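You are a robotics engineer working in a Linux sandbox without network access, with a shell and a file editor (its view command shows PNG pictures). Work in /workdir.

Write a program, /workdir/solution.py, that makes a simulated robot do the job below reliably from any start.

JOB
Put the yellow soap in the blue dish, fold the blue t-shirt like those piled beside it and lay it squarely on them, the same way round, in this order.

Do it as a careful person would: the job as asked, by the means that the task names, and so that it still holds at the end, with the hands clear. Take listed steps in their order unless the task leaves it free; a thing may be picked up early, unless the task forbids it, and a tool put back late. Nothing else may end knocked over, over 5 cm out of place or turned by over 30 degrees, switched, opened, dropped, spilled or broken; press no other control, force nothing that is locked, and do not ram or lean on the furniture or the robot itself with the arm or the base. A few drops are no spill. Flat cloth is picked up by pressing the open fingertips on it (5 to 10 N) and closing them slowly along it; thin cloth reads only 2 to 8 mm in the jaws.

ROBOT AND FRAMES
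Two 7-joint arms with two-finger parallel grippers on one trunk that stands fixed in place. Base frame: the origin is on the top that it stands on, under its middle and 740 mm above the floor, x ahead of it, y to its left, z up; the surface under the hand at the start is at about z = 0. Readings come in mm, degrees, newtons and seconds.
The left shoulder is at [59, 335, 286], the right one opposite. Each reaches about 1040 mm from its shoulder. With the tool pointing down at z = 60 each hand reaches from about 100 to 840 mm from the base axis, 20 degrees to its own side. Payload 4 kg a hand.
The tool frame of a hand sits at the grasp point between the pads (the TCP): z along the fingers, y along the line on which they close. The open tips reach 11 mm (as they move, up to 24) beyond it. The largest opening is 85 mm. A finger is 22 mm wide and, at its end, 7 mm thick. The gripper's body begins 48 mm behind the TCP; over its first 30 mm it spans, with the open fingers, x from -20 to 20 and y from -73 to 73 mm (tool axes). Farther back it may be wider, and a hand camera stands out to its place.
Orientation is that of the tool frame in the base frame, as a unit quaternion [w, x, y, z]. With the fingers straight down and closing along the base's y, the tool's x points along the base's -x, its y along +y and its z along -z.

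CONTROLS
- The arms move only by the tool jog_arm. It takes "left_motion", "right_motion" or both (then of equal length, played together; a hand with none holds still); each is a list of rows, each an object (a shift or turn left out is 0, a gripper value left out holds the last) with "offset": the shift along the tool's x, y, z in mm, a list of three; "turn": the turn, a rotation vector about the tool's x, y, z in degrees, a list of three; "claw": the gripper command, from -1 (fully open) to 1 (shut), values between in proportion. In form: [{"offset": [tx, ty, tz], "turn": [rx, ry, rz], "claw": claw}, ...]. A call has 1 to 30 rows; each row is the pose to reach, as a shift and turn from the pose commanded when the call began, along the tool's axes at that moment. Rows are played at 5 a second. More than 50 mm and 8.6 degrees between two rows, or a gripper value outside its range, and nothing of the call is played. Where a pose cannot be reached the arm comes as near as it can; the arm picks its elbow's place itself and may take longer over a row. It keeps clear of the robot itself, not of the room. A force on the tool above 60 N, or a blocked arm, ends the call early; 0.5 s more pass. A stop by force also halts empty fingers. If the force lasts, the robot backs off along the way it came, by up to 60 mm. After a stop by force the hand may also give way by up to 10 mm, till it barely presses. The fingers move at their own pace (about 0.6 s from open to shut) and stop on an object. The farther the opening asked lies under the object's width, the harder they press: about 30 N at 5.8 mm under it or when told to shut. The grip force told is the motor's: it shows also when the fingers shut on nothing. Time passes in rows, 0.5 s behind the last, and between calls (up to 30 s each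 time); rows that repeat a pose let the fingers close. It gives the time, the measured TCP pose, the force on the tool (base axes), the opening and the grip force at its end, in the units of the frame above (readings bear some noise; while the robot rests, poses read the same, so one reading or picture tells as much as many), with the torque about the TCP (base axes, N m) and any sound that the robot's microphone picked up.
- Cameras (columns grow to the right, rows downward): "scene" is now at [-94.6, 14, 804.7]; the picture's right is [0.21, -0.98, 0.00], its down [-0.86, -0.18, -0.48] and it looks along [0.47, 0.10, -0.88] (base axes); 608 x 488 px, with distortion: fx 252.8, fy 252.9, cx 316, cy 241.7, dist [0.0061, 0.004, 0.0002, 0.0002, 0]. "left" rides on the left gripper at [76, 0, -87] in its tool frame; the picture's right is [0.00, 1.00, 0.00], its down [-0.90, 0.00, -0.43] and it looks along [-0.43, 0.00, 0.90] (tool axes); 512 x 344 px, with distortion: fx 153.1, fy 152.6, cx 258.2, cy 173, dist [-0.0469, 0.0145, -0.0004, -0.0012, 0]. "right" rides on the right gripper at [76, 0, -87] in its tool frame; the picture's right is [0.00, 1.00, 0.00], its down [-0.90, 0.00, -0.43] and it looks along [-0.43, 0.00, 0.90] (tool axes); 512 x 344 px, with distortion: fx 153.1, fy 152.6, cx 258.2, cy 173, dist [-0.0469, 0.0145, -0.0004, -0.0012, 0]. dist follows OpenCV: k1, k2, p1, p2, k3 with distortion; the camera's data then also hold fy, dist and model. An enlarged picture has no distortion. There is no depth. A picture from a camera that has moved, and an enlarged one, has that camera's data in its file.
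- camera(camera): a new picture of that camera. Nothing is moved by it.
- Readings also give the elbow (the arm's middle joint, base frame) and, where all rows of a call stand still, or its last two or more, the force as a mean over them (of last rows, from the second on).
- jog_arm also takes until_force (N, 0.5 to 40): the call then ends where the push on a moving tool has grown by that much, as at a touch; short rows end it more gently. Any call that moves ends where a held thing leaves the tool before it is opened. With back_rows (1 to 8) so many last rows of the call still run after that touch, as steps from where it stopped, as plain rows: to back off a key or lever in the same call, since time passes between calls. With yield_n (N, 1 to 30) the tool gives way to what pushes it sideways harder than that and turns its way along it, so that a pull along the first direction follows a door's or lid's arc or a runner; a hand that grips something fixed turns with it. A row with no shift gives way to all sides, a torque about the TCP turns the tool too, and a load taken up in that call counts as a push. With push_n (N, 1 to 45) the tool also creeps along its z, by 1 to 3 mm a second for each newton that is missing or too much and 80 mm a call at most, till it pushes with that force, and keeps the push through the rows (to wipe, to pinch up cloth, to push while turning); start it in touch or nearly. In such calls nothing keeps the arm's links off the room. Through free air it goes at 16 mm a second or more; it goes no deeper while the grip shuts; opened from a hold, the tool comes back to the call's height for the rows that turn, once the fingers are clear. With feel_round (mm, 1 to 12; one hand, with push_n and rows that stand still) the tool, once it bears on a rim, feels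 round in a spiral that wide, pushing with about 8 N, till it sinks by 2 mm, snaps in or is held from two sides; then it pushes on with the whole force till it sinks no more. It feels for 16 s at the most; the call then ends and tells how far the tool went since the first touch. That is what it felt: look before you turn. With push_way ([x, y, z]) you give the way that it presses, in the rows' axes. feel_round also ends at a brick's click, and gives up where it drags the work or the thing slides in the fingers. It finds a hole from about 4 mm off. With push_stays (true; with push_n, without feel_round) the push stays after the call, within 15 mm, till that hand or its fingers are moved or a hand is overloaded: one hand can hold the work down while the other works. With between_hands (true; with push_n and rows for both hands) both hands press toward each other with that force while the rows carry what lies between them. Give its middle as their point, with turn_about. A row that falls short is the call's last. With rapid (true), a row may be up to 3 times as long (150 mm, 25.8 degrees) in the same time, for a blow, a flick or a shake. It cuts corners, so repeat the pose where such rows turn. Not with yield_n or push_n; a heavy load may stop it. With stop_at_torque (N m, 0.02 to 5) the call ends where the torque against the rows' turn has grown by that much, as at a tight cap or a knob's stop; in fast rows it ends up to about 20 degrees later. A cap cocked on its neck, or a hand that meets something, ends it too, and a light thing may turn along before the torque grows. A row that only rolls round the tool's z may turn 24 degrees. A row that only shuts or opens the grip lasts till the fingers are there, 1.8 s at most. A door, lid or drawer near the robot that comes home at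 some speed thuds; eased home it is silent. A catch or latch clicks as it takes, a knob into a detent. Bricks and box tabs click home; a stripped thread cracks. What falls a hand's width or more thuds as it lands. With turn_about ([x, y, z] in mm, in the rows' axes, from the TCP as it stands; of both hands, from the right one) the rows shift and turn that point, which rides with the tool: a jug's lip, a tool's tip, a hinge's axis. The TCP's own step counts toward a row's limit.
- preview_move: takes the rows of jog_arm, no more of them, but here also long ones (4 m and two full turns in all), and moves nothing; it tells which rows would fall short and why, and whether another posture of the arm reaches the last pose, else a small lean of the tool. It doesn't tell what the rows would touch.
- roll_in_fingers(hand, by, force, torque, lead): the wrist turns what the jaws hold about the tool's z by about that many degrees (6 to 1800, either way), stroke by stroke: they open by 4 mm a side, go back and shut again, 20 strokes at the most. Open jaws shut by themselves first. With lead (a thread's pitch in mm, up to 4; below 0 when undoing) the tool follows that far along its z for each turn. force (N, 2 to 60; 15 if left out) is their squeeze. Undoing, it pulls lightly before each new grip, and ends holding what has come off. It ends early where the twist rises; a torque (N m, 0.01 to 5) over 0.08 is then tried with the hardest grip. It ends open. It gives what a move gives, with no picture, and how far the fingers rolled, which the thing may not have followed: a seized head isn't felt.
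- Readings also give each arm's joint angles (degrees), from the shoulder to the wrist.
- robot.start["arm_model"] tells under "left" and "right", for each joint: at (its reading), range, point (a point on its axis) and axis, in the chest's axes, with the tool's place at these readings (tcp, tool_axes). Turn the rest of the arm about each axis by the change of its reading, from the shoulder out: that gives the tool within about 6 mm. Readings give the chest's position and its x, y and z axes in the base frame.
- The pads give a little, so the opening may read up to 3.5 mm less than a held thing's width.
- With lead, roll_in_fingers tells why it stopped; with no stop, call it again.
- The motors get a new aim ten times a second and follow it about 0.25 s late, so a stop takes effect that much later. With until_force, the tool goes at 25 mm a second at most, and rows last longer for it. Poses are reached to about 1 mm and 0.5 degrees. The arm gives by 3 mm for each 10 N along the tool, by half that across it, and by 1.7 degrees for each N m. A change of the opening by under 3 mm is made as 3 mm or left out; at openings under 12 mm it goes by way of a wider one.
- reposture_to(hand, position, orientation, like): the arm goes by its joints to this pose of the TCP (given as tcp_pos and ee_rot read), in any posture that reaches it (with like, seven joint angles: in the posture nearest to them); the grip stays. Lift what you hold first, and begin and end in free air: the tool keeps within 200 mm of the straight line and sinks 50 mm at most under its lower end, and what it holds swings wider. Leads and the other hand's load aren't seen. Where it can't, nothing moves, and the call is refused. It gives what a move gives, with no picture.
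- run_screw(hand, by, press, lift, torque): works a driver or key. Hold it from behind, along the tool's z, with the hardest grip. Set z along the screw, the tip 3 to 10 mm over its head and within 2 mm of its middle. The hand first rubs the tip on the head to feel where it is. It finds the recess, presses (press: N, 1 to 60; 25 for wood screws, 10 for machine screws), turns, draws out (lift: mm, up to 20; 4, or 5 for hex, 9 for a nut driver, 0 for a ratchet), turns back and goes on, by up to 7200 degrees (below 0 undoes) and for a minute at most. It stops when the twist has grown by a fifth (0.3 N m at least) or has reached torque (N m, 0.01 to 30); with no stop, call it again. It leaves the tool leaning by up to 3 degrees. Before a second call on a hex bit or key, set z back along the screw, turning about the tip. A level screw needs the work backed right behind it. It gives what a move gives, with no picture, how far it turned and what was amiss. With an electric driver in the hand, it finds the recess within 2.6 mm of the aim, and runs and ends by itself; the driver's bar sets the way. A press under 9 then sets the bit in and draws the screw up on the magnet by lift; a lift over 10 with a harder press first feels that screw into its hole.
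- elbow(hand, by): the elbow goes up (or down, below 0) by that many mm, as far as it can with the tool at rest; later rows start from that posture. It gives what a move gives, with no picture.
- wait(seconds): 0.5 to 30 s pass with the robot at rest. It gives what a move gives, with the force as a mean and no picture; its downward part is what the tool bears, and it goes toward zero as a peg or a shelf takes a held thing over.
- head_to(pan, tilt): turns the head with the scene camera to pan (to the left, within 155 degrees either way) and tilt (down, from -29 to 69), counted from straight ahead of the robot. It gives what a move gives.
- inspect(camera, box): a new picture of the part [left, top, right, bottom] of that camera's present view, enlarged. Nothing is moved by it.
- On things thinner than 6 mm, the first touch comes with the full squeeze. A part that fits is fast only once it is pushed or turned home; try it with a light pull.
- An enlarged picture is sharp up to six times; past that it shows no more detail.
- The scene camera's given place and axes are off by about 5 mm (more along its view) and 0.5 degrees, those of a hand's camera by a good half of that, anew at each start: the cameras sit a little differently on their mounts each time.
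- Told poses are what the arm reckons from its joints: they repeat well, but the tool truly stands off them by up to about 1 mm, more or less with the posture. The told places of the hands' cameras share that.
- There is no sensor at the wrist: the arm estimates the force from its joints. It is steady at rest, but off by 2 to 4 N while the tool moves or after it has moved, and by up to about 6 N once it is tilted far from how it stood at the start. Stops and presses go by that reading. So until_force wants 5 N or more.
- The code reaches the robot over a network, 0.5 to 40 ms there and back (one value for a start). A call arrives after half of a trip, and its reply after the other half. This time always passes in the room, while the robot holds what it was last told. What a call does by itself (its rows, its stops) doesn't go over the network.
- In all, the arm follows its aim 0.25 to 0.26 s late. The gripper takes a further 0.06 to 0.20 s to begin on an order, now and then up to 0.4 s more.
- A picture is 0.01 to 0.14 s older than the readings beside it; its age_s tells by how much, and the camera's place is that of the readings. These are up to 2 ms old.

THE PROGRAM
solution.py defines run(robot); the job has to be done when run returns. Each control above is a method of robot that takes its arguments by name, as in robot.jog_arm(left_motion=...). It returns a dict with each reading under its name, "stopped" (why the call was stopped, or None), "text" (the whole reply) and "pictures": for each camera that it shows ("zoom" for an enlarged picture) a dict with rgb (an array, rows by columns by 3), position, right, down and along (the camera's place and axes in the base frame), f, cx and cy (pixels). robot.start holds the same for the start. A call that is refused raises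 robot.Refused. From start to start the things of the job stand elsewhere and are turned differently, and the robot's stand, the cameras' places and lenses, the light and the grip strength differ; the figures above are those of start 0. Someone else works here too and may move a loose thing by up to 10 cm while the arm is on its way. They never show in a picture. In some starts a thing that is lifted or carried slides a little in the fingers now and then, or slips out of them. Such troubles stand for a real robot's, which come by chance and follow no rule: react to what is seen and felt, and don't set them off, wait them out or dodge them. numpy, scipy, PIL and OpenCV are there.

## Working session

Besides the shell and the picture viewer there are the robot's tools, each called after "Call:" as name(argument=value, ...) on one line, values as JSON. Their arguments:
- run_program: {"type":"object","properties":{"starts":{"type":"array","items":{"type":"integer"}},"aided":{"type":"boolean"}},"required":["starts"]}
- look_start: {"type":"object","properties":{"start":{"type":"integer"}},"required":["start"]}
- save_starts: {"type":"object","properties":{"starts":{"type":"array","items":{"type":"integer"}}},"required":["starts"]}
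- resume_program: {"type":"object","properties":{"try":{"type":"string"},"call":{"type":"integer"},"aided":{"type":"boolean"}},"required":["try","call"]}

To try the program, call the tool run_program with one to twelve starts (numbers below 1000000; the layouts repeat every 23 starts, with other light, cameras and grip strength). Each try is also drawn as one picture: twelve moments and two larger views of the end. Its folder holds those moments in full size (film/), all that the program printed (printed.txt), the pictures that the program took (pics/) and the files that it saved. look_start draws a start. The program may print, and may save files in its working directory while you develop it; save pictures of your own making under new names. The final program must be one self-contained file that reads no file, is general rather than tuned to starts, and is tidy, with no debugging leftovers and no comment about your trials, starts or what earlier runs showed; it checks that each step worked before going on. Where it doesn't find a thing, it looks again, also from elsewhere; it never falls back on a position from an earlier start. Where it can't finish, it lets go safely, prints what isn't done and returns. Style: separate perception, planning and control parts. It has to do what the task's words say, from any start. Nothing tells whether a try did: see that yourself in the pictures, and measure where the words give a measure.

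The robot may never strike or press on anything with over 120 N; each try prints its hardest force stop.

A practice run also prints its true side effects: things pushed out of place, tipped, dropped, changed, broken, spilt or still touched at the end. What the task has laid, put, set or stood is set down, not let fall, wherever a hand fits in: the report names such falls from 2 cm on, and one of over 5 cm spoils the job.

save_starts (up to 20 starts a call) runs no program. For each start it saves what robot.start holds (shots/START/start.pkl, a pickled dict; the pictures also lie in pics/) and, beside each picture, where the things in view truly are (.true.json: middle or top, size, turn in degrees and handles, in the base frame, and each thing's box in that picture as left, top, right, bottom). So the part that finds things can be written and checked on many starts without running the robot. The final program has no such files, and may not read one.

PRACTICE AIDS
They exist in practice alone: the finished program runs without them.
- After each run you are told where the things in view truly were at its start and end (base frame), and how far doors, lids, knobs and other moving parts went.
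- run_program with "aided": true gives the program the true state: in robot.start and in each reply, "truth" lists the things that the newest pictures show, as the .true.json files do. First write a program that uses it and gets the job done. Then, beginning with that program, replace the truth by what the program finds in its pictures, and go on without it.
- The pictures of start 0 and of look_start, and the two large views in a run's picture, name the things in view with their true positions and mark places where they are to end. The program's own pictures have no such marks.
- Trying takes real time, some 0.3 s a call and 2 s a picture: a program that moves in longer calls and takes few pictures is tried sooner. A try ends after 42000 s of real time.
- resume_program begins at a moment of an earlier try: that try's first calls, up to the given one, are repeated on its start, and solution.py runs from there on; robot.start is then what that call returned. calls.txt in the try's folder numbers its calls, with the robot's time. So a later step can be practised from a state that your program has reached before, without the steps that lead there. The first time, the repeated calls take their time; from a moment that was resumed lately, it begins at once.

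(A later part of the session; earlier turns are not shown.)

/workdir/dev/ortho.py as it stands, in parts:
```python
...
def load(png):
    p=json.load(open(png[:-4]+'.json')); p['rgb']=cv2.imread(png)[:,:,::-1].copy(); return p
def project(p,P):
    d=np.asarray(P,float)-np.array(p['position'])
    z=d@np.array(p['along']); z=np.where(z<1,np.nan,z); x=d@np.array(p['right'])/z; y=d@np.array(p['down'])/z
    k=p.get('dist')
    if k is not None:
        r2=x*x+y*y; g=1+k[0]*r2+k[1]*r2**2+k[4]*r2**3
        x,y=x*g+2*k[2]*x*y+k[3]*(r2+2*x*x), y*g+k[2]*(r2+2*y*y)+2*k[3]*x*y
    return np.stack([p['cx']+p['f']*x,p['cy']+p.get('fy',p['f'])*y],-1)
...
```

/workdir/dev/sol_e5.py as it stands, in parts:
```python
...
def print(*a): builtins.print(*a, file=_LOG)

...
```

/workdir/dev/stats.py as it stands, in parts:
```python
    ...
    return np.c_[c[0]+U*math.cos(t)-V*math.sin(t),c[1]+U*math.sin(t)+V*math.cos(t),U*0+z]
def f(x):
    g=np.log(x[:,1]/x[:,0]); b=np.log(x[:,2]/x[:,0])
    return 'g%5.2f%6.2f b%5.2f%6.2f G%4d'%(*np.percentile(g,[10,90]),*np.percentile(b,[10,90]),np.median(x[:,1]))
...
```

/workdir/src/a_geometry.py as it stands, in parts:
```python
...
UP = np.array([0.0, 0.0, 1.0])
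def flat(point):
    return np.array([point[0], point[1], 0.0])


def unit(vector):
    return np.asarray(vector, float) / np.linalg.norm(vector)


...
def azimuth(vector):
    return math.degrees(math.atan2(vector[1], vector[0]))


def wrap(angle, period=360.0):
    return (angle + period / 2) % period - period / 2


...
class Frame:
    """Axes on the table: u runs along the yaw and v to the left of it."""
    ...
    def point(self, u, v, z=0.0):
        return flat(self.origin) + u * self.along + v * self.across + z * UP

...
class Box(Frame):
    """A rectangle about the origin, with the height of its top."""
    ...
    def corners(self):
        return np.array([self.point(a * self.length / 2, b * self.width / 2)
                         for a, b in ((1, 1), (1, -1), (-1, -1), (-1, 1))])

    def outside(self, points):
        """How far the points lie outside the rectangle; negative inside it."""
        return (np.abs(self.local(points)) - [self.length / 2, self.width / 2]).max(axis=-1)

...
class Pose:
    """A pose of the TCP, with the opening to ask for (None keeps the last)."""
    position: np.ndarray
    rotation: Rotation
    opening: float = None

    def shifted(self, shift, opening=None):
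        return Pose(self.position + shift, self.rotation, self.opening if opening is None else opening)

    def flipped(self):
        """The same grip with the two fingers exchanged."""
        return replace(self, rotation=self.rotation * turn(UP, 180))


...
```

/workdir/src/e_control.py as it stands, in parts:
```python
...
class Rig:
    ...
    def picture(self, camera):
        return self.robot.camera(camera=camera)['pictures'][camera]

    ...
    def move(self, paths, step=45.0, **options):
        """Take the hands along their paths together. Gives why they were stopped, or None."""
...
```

```bash
cd /workdir/dev; sed -i "s/^def f(x):/def f(x):\n    if len(x)==0: return ' '*33/" stats.py; python stats.py | tail -9
```

```text
 3 soap g-0.09 -0.08 b-0.31 -0.29 G 201 | wood g-0.38 -0.30 b-0.86 -0.64 G 107 | shirt                                   | dish g 0.12  0.62 b 0.21  0.86 G 122 | pile g-0.79 -0.42 b-1.14 -0.71 G 109 | wood g-0.43 -0.31 b-1.07 -0.67 G  95
 4 soap g-0.07 -0.07 b-0.22 -0.20 G 220 | wood g-0.41 -0.23 b-1.01 -0.46 G 125 | shirt g 0.10  0.12 b 0.14  0.18 G 193 | dish g-0.05  0.75 b-0.06  1.04 G 131 | pile g-0.55 -0.35 b-0.90 -0.51 G 141 | wood g-0.38 -0.22 b-0.89 -0.43 G 133
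 5 soap g-0.05 -0.04 b-0.14 -0.14 G 242 | wood g-0.47 -0.33 b-1.31 -0.74 G 124 | shirt g 0.07  0.08 b 0.09  0.11 G 232 | dish g 0.24  0.64 b 0.36  0.89 G  85 | pile g-0.89 -0.41 b-1.33 -0.60 G  88 | wood g-0.48 -0.36 b-1.22 -0.78 G  70
 6 soap g-0.13 -0.12 b-0.32 -0.29 G 173 | wood g-0.48 -0.37 b-1.06 -0.74 G  88 | shirt g 0.07  0.10 b 0.10  0.13 G 155 | dish g 0.12  0.63 b 0.21  0.91 G  89 | pile g-0.70 -0.49 b-1.10 -0.71 G  96 | wood g-0.51 -0.36 b-1.18 -0.70 G  88
 7 soap g-0.08 -0.07 b-0.25 -0.23 G 218 | wood g-0.48 -0.32 b-1.25 -0.68 G 111 | shirt g 0.12  0.14 b 0.16  0.19 G 185 | dish g 0.16  0.50 b 0.26  0.72 G 123 | pile g-0.88 -0.54 b-1.52 -0.79 G  98 | wood g-0.52 -0.40 b-1.45 -0.85 G  78
 8 soap g-0.08 -0.07 b-0.22 -0.21 G 209 | wood g-0.39 -0.29 b-0.85 -0.60 G 117 | shirt g 0.07  0.10 b 0.09  0.12 G 195 | dish g 0.11  0.63 b 0.17  0.85 G 127 | pile g-0.66 -0.37 b-1.10 -0.61 G 130 | wood g-0.47 -0.28 b-1.13 -0.55 G 115
 9 soap g-0.02 -0.01 b-0.08 -0.07 G 255 | wood g-0.37 -0.22 b-0.84 -0.42 G 146 | shirt g 0.11  0.13 b 0.18  0.21 G 231 | dish g 0.18  0.56 b 0.30  0.84 G 162 | pile g-0.55 -0.31 b-0.84 -0.43 G 147 | wood g-0.42 -0.28 b-0.97 -0.55 G 120
10 soap g-0.09 -0.08 b-0.30 -0.24 G 210 | wood g-0.47 -0.36 b-1.15 -0.82 G 111 | shirt g 0.12  0.15 b 0.17  0.21 G 189 | dish g-0.02  0.70 b 0.01  0.96 G  94 | pile g-0.80 -0.42 b-1.26 -0.66 G  87 | wood g-0.51 -0.39 b-1.35 -0.83 G  81
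11 soap g-0.11 -0.10 b-0.33 -0.31 G 206 | wood g-0.46 -0.36 b-1.04 -0.76 G 103 | shirt g 0.09  0.13 b 0.14  0.18 G 186 | dish g 0.15  0.58 b 0.27  0.86 G 102 | pile g-0.77 -0.51 b-1.26 -0.76 G 104 | wood g-0.52 -0.39 b-1.31 -0.79 G  92
```

```bash
cd /workdir; cat > src/b_perception.py <<'E'


# ======================================================================== perception

CELL = 2.0
ABOVE_FINGERS = 0.12
SOAP_TOP, DISH_TOP, PILE_GUESS = 26.0, 18.0, 40.0


def disc(radius):
    size = 2 * round(radius / CELL) + 1
    return cv2.getStructuringElement(cv2.MORPH_ELLIPSE, (size, size))


def grow(mask, radius):
    return cv2.dilate(mask.astype(np.uint8), disc(radius)) > 0


def drop_thin(mask, radius):
    return cv2.morphologyEx(mask.astype(np.uint8), cv2.MORPH_OPEN, disc(radius)) > 0


@dataclass
class Patch:
    """A connected part of a top view: its cells, its outline on the table, and whether all of it is in view."""
    mask: np.ndarray
    outline: np.ndarray
    whole: bool

    @property
    def area(self):
        return self.mask.sum() * CELL ** 2

    def box(self, top=0.0):
        """The smallest rectangle round it, with the long side as its axis."""
        centre, (length, width), yaw = cv2.minAreaRect(self.outline.astype(np.float32))
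        if length < width:
            length, width, yaw = width, length, yaw + 90
        return Box(flat(centre), yaw, length + CELL, width + CELL, top)


class TopView:
    """A hand camera's picture, laid on a level plane, without the robot's own parts."""

    def __init__(self, picture, balls, height, reach=560.0):
        self.picture, self.balls, self.height = picture, balls, height
        camera = np.asarray(picture['position'], float)
        self.corner = camera[:2] - reach
        steps = np.arange(0, 2 * reach, CELL)
        self.cells = np.stack(np.meshgrid(steps, steps), axis=-1) + self.corner
        rays = np.dstack([self.cells, np.full(self.cells.shape[:2], height)]) - camera
        depth = np.maximum(rays @ picture['along'], 1.0)
        x, y = rays @ picture['right'] / depth, rays @ picture['down'] / depth
        k1, k2, p1, p2, k3 = picture['dist']
        r2 = x * x + y * y
        radial = 1 + r2 * (k1 + r2 * (k2 + r2 * k3))
        column = picture['cx'] + picture['f'] * (x * radial + 2 * p1 * x * y + p2 * (r2 + 2 * x * x))
        row = picture['cy'] + picture['fy'] * (y * radial + p1 * (r2 + 2 * y * y) + 2 * p2 * x * y)
        seen = ((r2 < 4) & (y < ABOVE_FINGERS) & (row >= 0) & (column >= 0)
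                & (column <= picture['rgb'].shape[1] - 1)).astype(np.uint8)
        for ball, radius in balls:
            if ball[2] < camera[2] - 2 * radius:
                scale = (camera[2] - height) / (camera[2] - ball[2])
                centre = (camera[:2] + (ball - camera)[:2] * scale - self.corner) / CELL
                cv2.circle(seen, tuple(round(c) for c in centre), round(radius * scale / CELL), 0, -1)
        self.seen = cv2.copyMakeBorder(seen[1:-1, 1:-1], 1, 1, 1, 1, cv2.BORDER_CONSTANT, value=0) > 0
        smooth = cv2.GaussianBlur(picture['rgb'].astype(np.float32), (0, 0), 0.7) + 4
        self.red, self.green, self.blue = cv2.split(cv2.remap(
            smooth, column.astype(np.float32), row.astype(np.float32), cv2.INTER_LINEAR, borderMode=cv2.BORDER_REPLICATE))
        self.greenness, self.blueness = np.log(self.green / self.red), np.log(self.blue / self.red)

    def at(self, height):
        return TopView(self.picture, self.balls, height)

    def patches(self, mask, least_area):
        """The connected parts of the mask with their holes filled, the largest first."""
        contours, _ = cv2.findContours((mask & self.seen).astype(np.uint8), cv2.RETR_EXTERNAL, cv2.CHAIN_APPROX_NONE)
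        unseen, found = grow(~self.seen, 4), []
        for contour in sorted(contours, key=cv2.contourArea, reverse=True):
            if cv2.contourArea(contour) * CELL ** 2 >= least_area:
                filled = cv2.drawContours(np.zeros(mask.shape, np.uint8), [contour], -1, 1, -1) > 0
                found.append(Patch(filled, contour[:, 0] * CELL + self.corner, not (filled & unseen).any()))
        return found

    def sharpen(self, patch, feature, margin=8.0):
        """Move the outline to where the feature is halfway between the patch and its surroundings."""
        near = grow(patch.mask, margin)
        around = grow(near, 10) & ~near & self.seen
        if not around.any():
            return patch
        level = (np.median(feature[patch.mask]) + np.median(feature[around])) / 2
        core = ~grow(~patch.mask, margin)
        return (self.patches(drop_thin(core | near & (feature > level), 2), patch.area / 3) or [patch])[0]


def fit_box(patch, yaw, top=0.0):
    """The rectangle along whose sides most of the outline runs, starting from about this yaw."""
    points = patch.outline
    for _ in range(4):
        frame = Frame(flat(points.mean(axis=0)), yaw)
        local = frame.local(points)
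        low, high = np.percentile(local, [4, 96], axis=0)
        middle, half = (low + high) / 2, (high - low) / 2
        sides, slopes, weights = np.zeros((2, 2)), [], []
        for axis, end in itertools.product((0, 1), (0, 1)):
            run, level = local[:, 1 - axis] - middle[1 - axis], local[:, axis]
            on_side = (np.abs(run) < 0.8 * half[1 - axis]) & ((level > middle[axis]) == end)
            run, level = run[on_side], level[on_side]
            slope, sides[axis, end] = fit_line(run, level)
            slopes.append(slope if axis else -slope)
            weights.append(half[1 - axis] ** 2 / (2 + np.std(level - slope * run) ** 2))
        yaw += math.degrees(np.average(slopes, weights=weights))
    return Box(frame.point(*sides.mean(axis=1)), frame.yaw, *(sides[:, 1] - sides[:, 0] + CELL), top)


def fit_line(x, y):
    """Slope and intercept of a line that outliers hardly move."""
    weights = np.ones(len(x))
    for _ in range(8):
        slope, intercept = np.polyfit(x, y, 1, w=weights)
        weights = 1 / np.sqrt(np.maximum(np.abs(y - slope * x - intercept), 1.0))
    return slope, intercept


def red_patches(view):
    return view.patches(drop_thin(view.blueness - 2 * view.greenness > 0.14, 4), 12000)


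def find_pile(view):
    """The pile's top shirt; its axis runs from the collar to the folded edge, next to which the print lies."""
    for patch in red_patches(view):
        hull = cv2.convexHull(np.argwhere(patch.mask)[:, ::-1].astype(np.int32))
        filled = cv2.fillConvexPoly(np.zeros(patch.mask.shape, np.uint8), hull, 1) > 0
        patch = view.patches(filled, 0)[0]
        box = patch.box()
        if not (130 < box.width and box.length < 330 and patch.area > 0.7 * box.length * box.width):
            continue
        print_cells = view.cells[drop_thin(filled & (view.blueness - 2 * view.greenness < -0.03), 8)]
        if len(print_cells) * CELL ** 2 > 1200:
            to_print = azimuth(print_cells.mean(axis=0) - box.origin[:2])
            return fit_box(patch, to_print + wrap(box.yaw - to_print, 90), view.height), patch.whole
    return None


def dish_patch(view):
    for patch in view.patches(drop_thin((view.blueness > 0.4) & (view.greenness > 0.2) & (view.blue > 40), 2), 1500):
        box = patch.box()
        if 55 < box.width and box.length < 190:
            return view.sharpen(patch, view.blue - view.red)
    return None


def find_dish(view):
    patch = dish_patch(view)
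    return patch and (patch.box(view.height), patch.whole)


def find_soap(view):
    """The bar: pale or yellow, and lying neither in a print nor in a shine on the dish."""
    pale = (view.greenness > -0.19) & (view.blueness < 0.02) & (view.green > np.median(view.green[view.seen]))
    dish = find_dish(view)
    elsewhere = [patch.box() for patch in red_patches(view) if patch.area < 90000] + ([dish[0]] if dish else [])
    for patch in view.patches(drop_thin(pale, 10), 1500):
        patch = view.sharpen(patch, view.green + view.red - np.maximum(4 * (view.blue - view.red), 0), 4)
        box = patch.box(view.height)
        if (25 < box.width < 70 and 50 < box.length < 110 and patch.area > 0.75 * box.length * box.width
                and all(other.outside(box.origin) > 0 for other in elsewhere)):
            return box, patch.whole
    return None


def soap_lies_in_dish(view):
    """Whether a pale bar shows inside the dish, clear of its rim."""
    dish = find_dish(view)
    if dish is None:
        return False
    inside = dish[0].outside(view.cells)
    bars = view.patches(drop_thin((view.blueness < 0.0) & (view.greenness > -0.19) & (inside < 15), 10), 1800)
    return bool(bars) and dish[0].outside(bars[0].outline).max() < 2


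def cloth_patch(view):
    """The light blue cloth."""
    bluish = (view.greenness > -0.04) & (view.blueness > -0.04) & (view.greenness < 0.32) & view.seen
    if not bluish.any():
        return None
    bright = view.green > 0.4 * np.percentile(view.green[bluish], 80)
    patches = [patch for patch in view.patches(drop_thin(bluish & bright, 4), 15000)
               if np.median(view.blueness[patch.mask]) > 0.0]
    return view.sharpen(patches[0], np.where(bright, view.blue - view.red, -255), 6) if patches else None


def find_cloth(view):
    patch = cloth_patch(view)
    return patch and (patch.box(), patch.whole)


@dataclass
class Wing:
    """One side of the shirt while it lies open: where it can be gripped, and the way out across each edge."""
    hem_corner: np.ndarray
    outward: np.ndarray
    cuff_corner: np.ndarray
    along_cuff: np.ndarray


def mirror_axis(patch):
    """The yaw from the collar to the hem of a shirt that lies open."""
    points = patch.outline[::6] - patch.outline[::6].mean(axis=0)

    def mismatch(yaw):
        local = Frame(np.zeros(3), yaw).local(points)
        local[:, 1] -= (local[:, 1].min() + local[:, 1].max()) / 2
        return np.linalg.norm(local[:, None] - local * [1, -1], axis=-1).min(axis=1).mean()

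    yaw = min(np.arange(0.0, 180, 3), key=mismatch)
    local = Frame(np.zeros(3), yaw).local(points)
    sleeves = local[[local[:, 1].argmin(), local[:, 1].argmax()], 0].mean()
    return wrap(yaw + (180 if sleeves > (local[:, 0].min() + local[:, 0].max()) / 2 else 0))


def side_edge(outline, frame, side):
    """The straight edge on this side (1 is left) of the body's lower half: a point on it near the hem, and its yaw."""
    u, v = frame.local(outline).T
    hem = np.percentile(u, 95)
    lower = (u < hem - 30) & (u > hem - 0.5 * (hem - u.min()))
    on_edge = lower & (side * (v - v[lower].mean()) > 0)
    slope, level = fit_line(u[on_edge] - hem, v[on_edge])
    return Frame(frame.point(hem, level + side * CELL / 2), frame.yaw + math.degrees(math.atan(slope)))


def end_of(outline, frame, v, end=1):
    """The u at which the cloth ends ahead (or behind, with end = -1) on the line v."""
    local = frame.local(outline)
    nearest = np.abs(local[:, 1] - v)
    levels = end * local[nearest < nearest.min() + 10, 0]
    return end * (np.median(levels[levels > levels.max() - 20]) + CELL / 2)


def find_wing(outline, yaw, side):
    edge = side_edge(outline, Frame(np.zeros(3), yaw), side)
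    local = edge.local(outline)
    tip = local[np.argmax(side * local[:, 1])]
    distance = np.linalg.norm(local - tip, axis=1)
    cuff = local[(distance > 20) & (distance < 85) & (local[:, 0] > tip[0] + 10)]
    if side * tip[1] < 40 or len(cuff) < 10:
        return None
    slope, level = fit_line(cuff[:, 0] - tip[0], cuff[:, 1])
    return Wing(edge.point(end_of(outline, edge, -side * 25), 0), side * edge.across,
                edge.point(tip[0], level + side * CELL / 2), unit(edge.along + slope * edge.across))
E
cat > dev/ptest.py <<'E'
import pickle, sys, time
exec(open('/workdir/src/a_geometry.py').read()+open('/workdir/src/b_perception.py').read())
def err(r,t,per=180,off=0):
    if not r: return '        NONE           '
    b,whole=r; d=b.origin-flat(t['centre'])
    return '%4.0f%4.0f y%4.0f %3.0fx%3.0f%s'%(d[0],d[1],wrap(b.yaw-t['yaw']-off,per),b.length,b.width,' ' if whole else '*')
for f in sys.argv[1:]:
    V=pickle.load(open(f'/workdir/runs/{f}/views.pkl','rb')); T=V['shirt2'][1]
    so,di,pi,sh=T['yellow soap'],T['blue dish'],T['folded red t-shirt'],T['blue t-shirt']
    v=lambda n,z: TopView(V[n][0],[],z); t0=time.time()
    o=[f[-2:]]
    for n in ('survey','soap'): o+=['S',err(find_soap(v(n,SOAP_TOP)),so,180,90)]
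    for n in ('survey','dish'): o+=['D',err(find_dish(v(n,DISH_TOP)),di)]
    for n in ('survey','pile'): o+=['P',err(find_pile(v(n,39)),pi,360,-90)]
    p=cloth_patch(v('shirt2',3)); yaw=mirror_axis(p); c=np.array(sh['own_corners'])*[1,1,0]
    o+=['C',p.whole,yaw]
    for side,h,k in ((1,0,3),(-1,1,2)):
        w=find_wing(p.outline,yaw,side); o+=[np.round((w.hem_corner-c[h])[:2]).astype(int),np.round((w.cuff_corner-c[k])[:2]).astype(int),round(azimuth(w.outward)),round(azimuth(w.along_cuff))]
    print(*o,round(time.time()-t0,1))
E
python dev/ptest.py 010_start{0,1,2,3,4,5,6,7,8,9,10,11}
```

```text
t0 S   -3   5 y   1  80x 47  S    1   2 y  -0  76x 46  D   -2   4 y   0 120x 92* D   -1   3 y   0 122x 92  P    3   5 y  -1 227x206  P   -3   4 y  -2 225x205  C False 3.0 [2 1] [10 11] 94 -29 [1 1] [13 -7] -86 36 0.2
t1 S    0   4 y  -1  76x 47  S    0   3 y  -1  75x 46  D   -1   4 y   0 120x 90* D   -1   3 y   0 122x 92  P    4   4 y   1 226x204  P   -0   5 y  -1 225x203  C False 3.0 [1 2] [ 7 13] 94 -29 [2 2] [15 -5] -86 37 0.2
t2 S   -1   3 y  -0  78x 51  S   -0  -0 y   0  77x 46  D   -2   0 y   0 118x 92* D   -1  -1 y   0 124x 94  P    1  -1 y   1 228x206  P    0  -0 y  -0 228x204  C False 3.0 [ 1 -2] [6 8] 94 -28 [ 2 -3] [14 -9] -86 36 0.2
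t3 S   -4   2 y   1  76x 46  S   -1   0 y   0  74x 45  D   -5   1 y   0 118x 90* D   -2   1 y   0 120x 92  P    1   1 y   1 228x205  P   -2   2 y  -0 226x203  C False 3.0 [8 2] [10 14] 94 -29 [ 1 -4] [16 -9] -86 36 0.2
t4 S    4   6 y  -0  75x 51  S    4   1 y  -0  75x 45  D   24  16 y  37 135x 75* D    3   2 y   0 120x 90  P    7   1 y   0 228x206  P    3   4 y  -1 227x203  C False 3.0 [8 1] [12 11] 94 -28 [ 5 -3] [16 -7] -86 36 0.2
t5 S    2   1 y   1  79x 49  S    1  -0 y   0  76x 45  D    1   1 y   0 120x 92* D    1  -1 y   0 122x 94  P    2   0 y  -0 230x209  P    2   2 y  -1 228x207  C True 6.0 [-5  0] [5 8] 94 -28 [-3  3] [15 -2] -86 36 0.2
t6 S    4   2 y  -0  77x 51  S    2  -0 y   0  77x 47  D         NONE            D    2  -1 y   0 124x 92  P    5   2 y  -0 232x207  P    4   2 y  -0 231x206  C False 3.0 [1 1] [ 7 15] 94 -29 [0 2] [15  0] -86 36 0.2
t7 S   -0   5 y   1  76x 52  S   -0   1 y  -0  75x 46  D   -0  -2 y   0 120x 90  D   -0  -0 y   0 120x 92  P    4   1 y   0 226x204  P    0   1 y  -1 225x203  C False 3.0 [9 4] [ 7 17] 94 -29 [ 6 -3] [21 -8] -86 36 0.2
t8 S    3   4 y  -1  76x 49  S    2   0 y  -0  77x 47  D    3   6 y   0 120x 92* D    2   2 y   0 124x 92  P    4   6 y  -0 230x208  P    2   6 y  -1 230x207  C False 3.0 [5 6] [11 16] 94 -29 [2 3] [18  1] -86 36 0.2
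t9 S    1   3 y  -1  76x 50  S    1   1 y  -0  75x 46  D    2   0 y   0 120x 92* D    1   1 y   0 122x 92  P    4   2 y   1 227x206  P    1   3 y   0 227x204  C False 3.0 [7 4] [13 15] 94 -29 [4 1] [15 -3] -86 36 0.2
10 S    5   8 y  -1  78x 48  S    5   4 y  -1  77x 46  D    6   7 y  -2 120x 94* D    3   4 y   0 126x 94  P   10  10 y  -1 228x209  P    2   9 y  -2 227x206  C False 3.0 [5 1] [10 12] 94 -28 [5 0] [17 -5] -86 36 0.2
11 S    2   3 y  -1  77x 49  S    1  -1 y  -1  76x 46  D    2   1 y   0 120x 92* D    1  -1 y   0 124x 92  P    5   2 y  -1 229x207  P    2   3 y  -2 228x206  C False 3.0 [5 3] [ 9 15] 94 -29 [4 1] [20 -2] -86 36 0.2
```

```bash
cd /workdir; cat > dev/pshow.py <<'E'
import pickle, sys
exec(open('/workdir/src/a_geometry.py').read()+open('/workdir/src/b_perception.py').read())
from ortho import project
def crop(p,c,yaw,z,r,s):
    F=Frame(flat(c),yaw); U,W=np.meshgrid(np.arange(r,-r,-1/s),np.arange(r,-r,-1/s),indexing='ij')
    uv=np.nan_to_num(project(p,F.origin+U[...,None]*F.along+W[...,None]*F.across+z*UP),nan=-9).astype(np.float32)
    im=cv2.remap(p['rgb'],uv[...,0],uv[...,1],cv2.INTER_CUBIC)
    px=lambda P:tuple(int(round((r-a)*s)) for a in F.local(P)[::-1])
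    return im,px
if __name__=='__main__':
  ims=[]
  for f in sys.argv[1:]:
    V=pickle.load(open(f'/workdir/runs/{f}/views.pkl','rb')); T=V['shirt2'][1]; pi=T['folded red t-shirt']; sh=T['blue t-shirt']
    im,px=crop(V['pile'][0],pi['centre'],pi['yaw']-90,39,160,1.75)
    cv2.polylines(im,[np.array([px(c) for c in Box(flat(pi['centre']),pi['yaw']-90,244,215).corners()])],True,(0,255,0))
    cv2.polylines(im,[np.array([px(c) for c in find_pile(TopView(V['pile'][0],[],39))[0].corners()])],True,(0,0,255))
    ims.append(im)
  im,px=crop(V['shirt2'][0],[320,60,0],0,3,320,.875)
  p=cloth_patch(TopView(V['shirt2'][0],[],3)); cv2.polylines(im,[np.array([px(c) for c in p.outline])],True,(255,0,0))
  for c in sh['own_corners']: cv2.circle(im,px(np.array(c)),3,(0,255,0))
  cv2.imwrite('/workdir/dev/m.png',np.hstack(ims+[im])[:,:,::-1])
E
cd dev; python pshow.py 010_start5 010_start2
```

```text
(no output)
```

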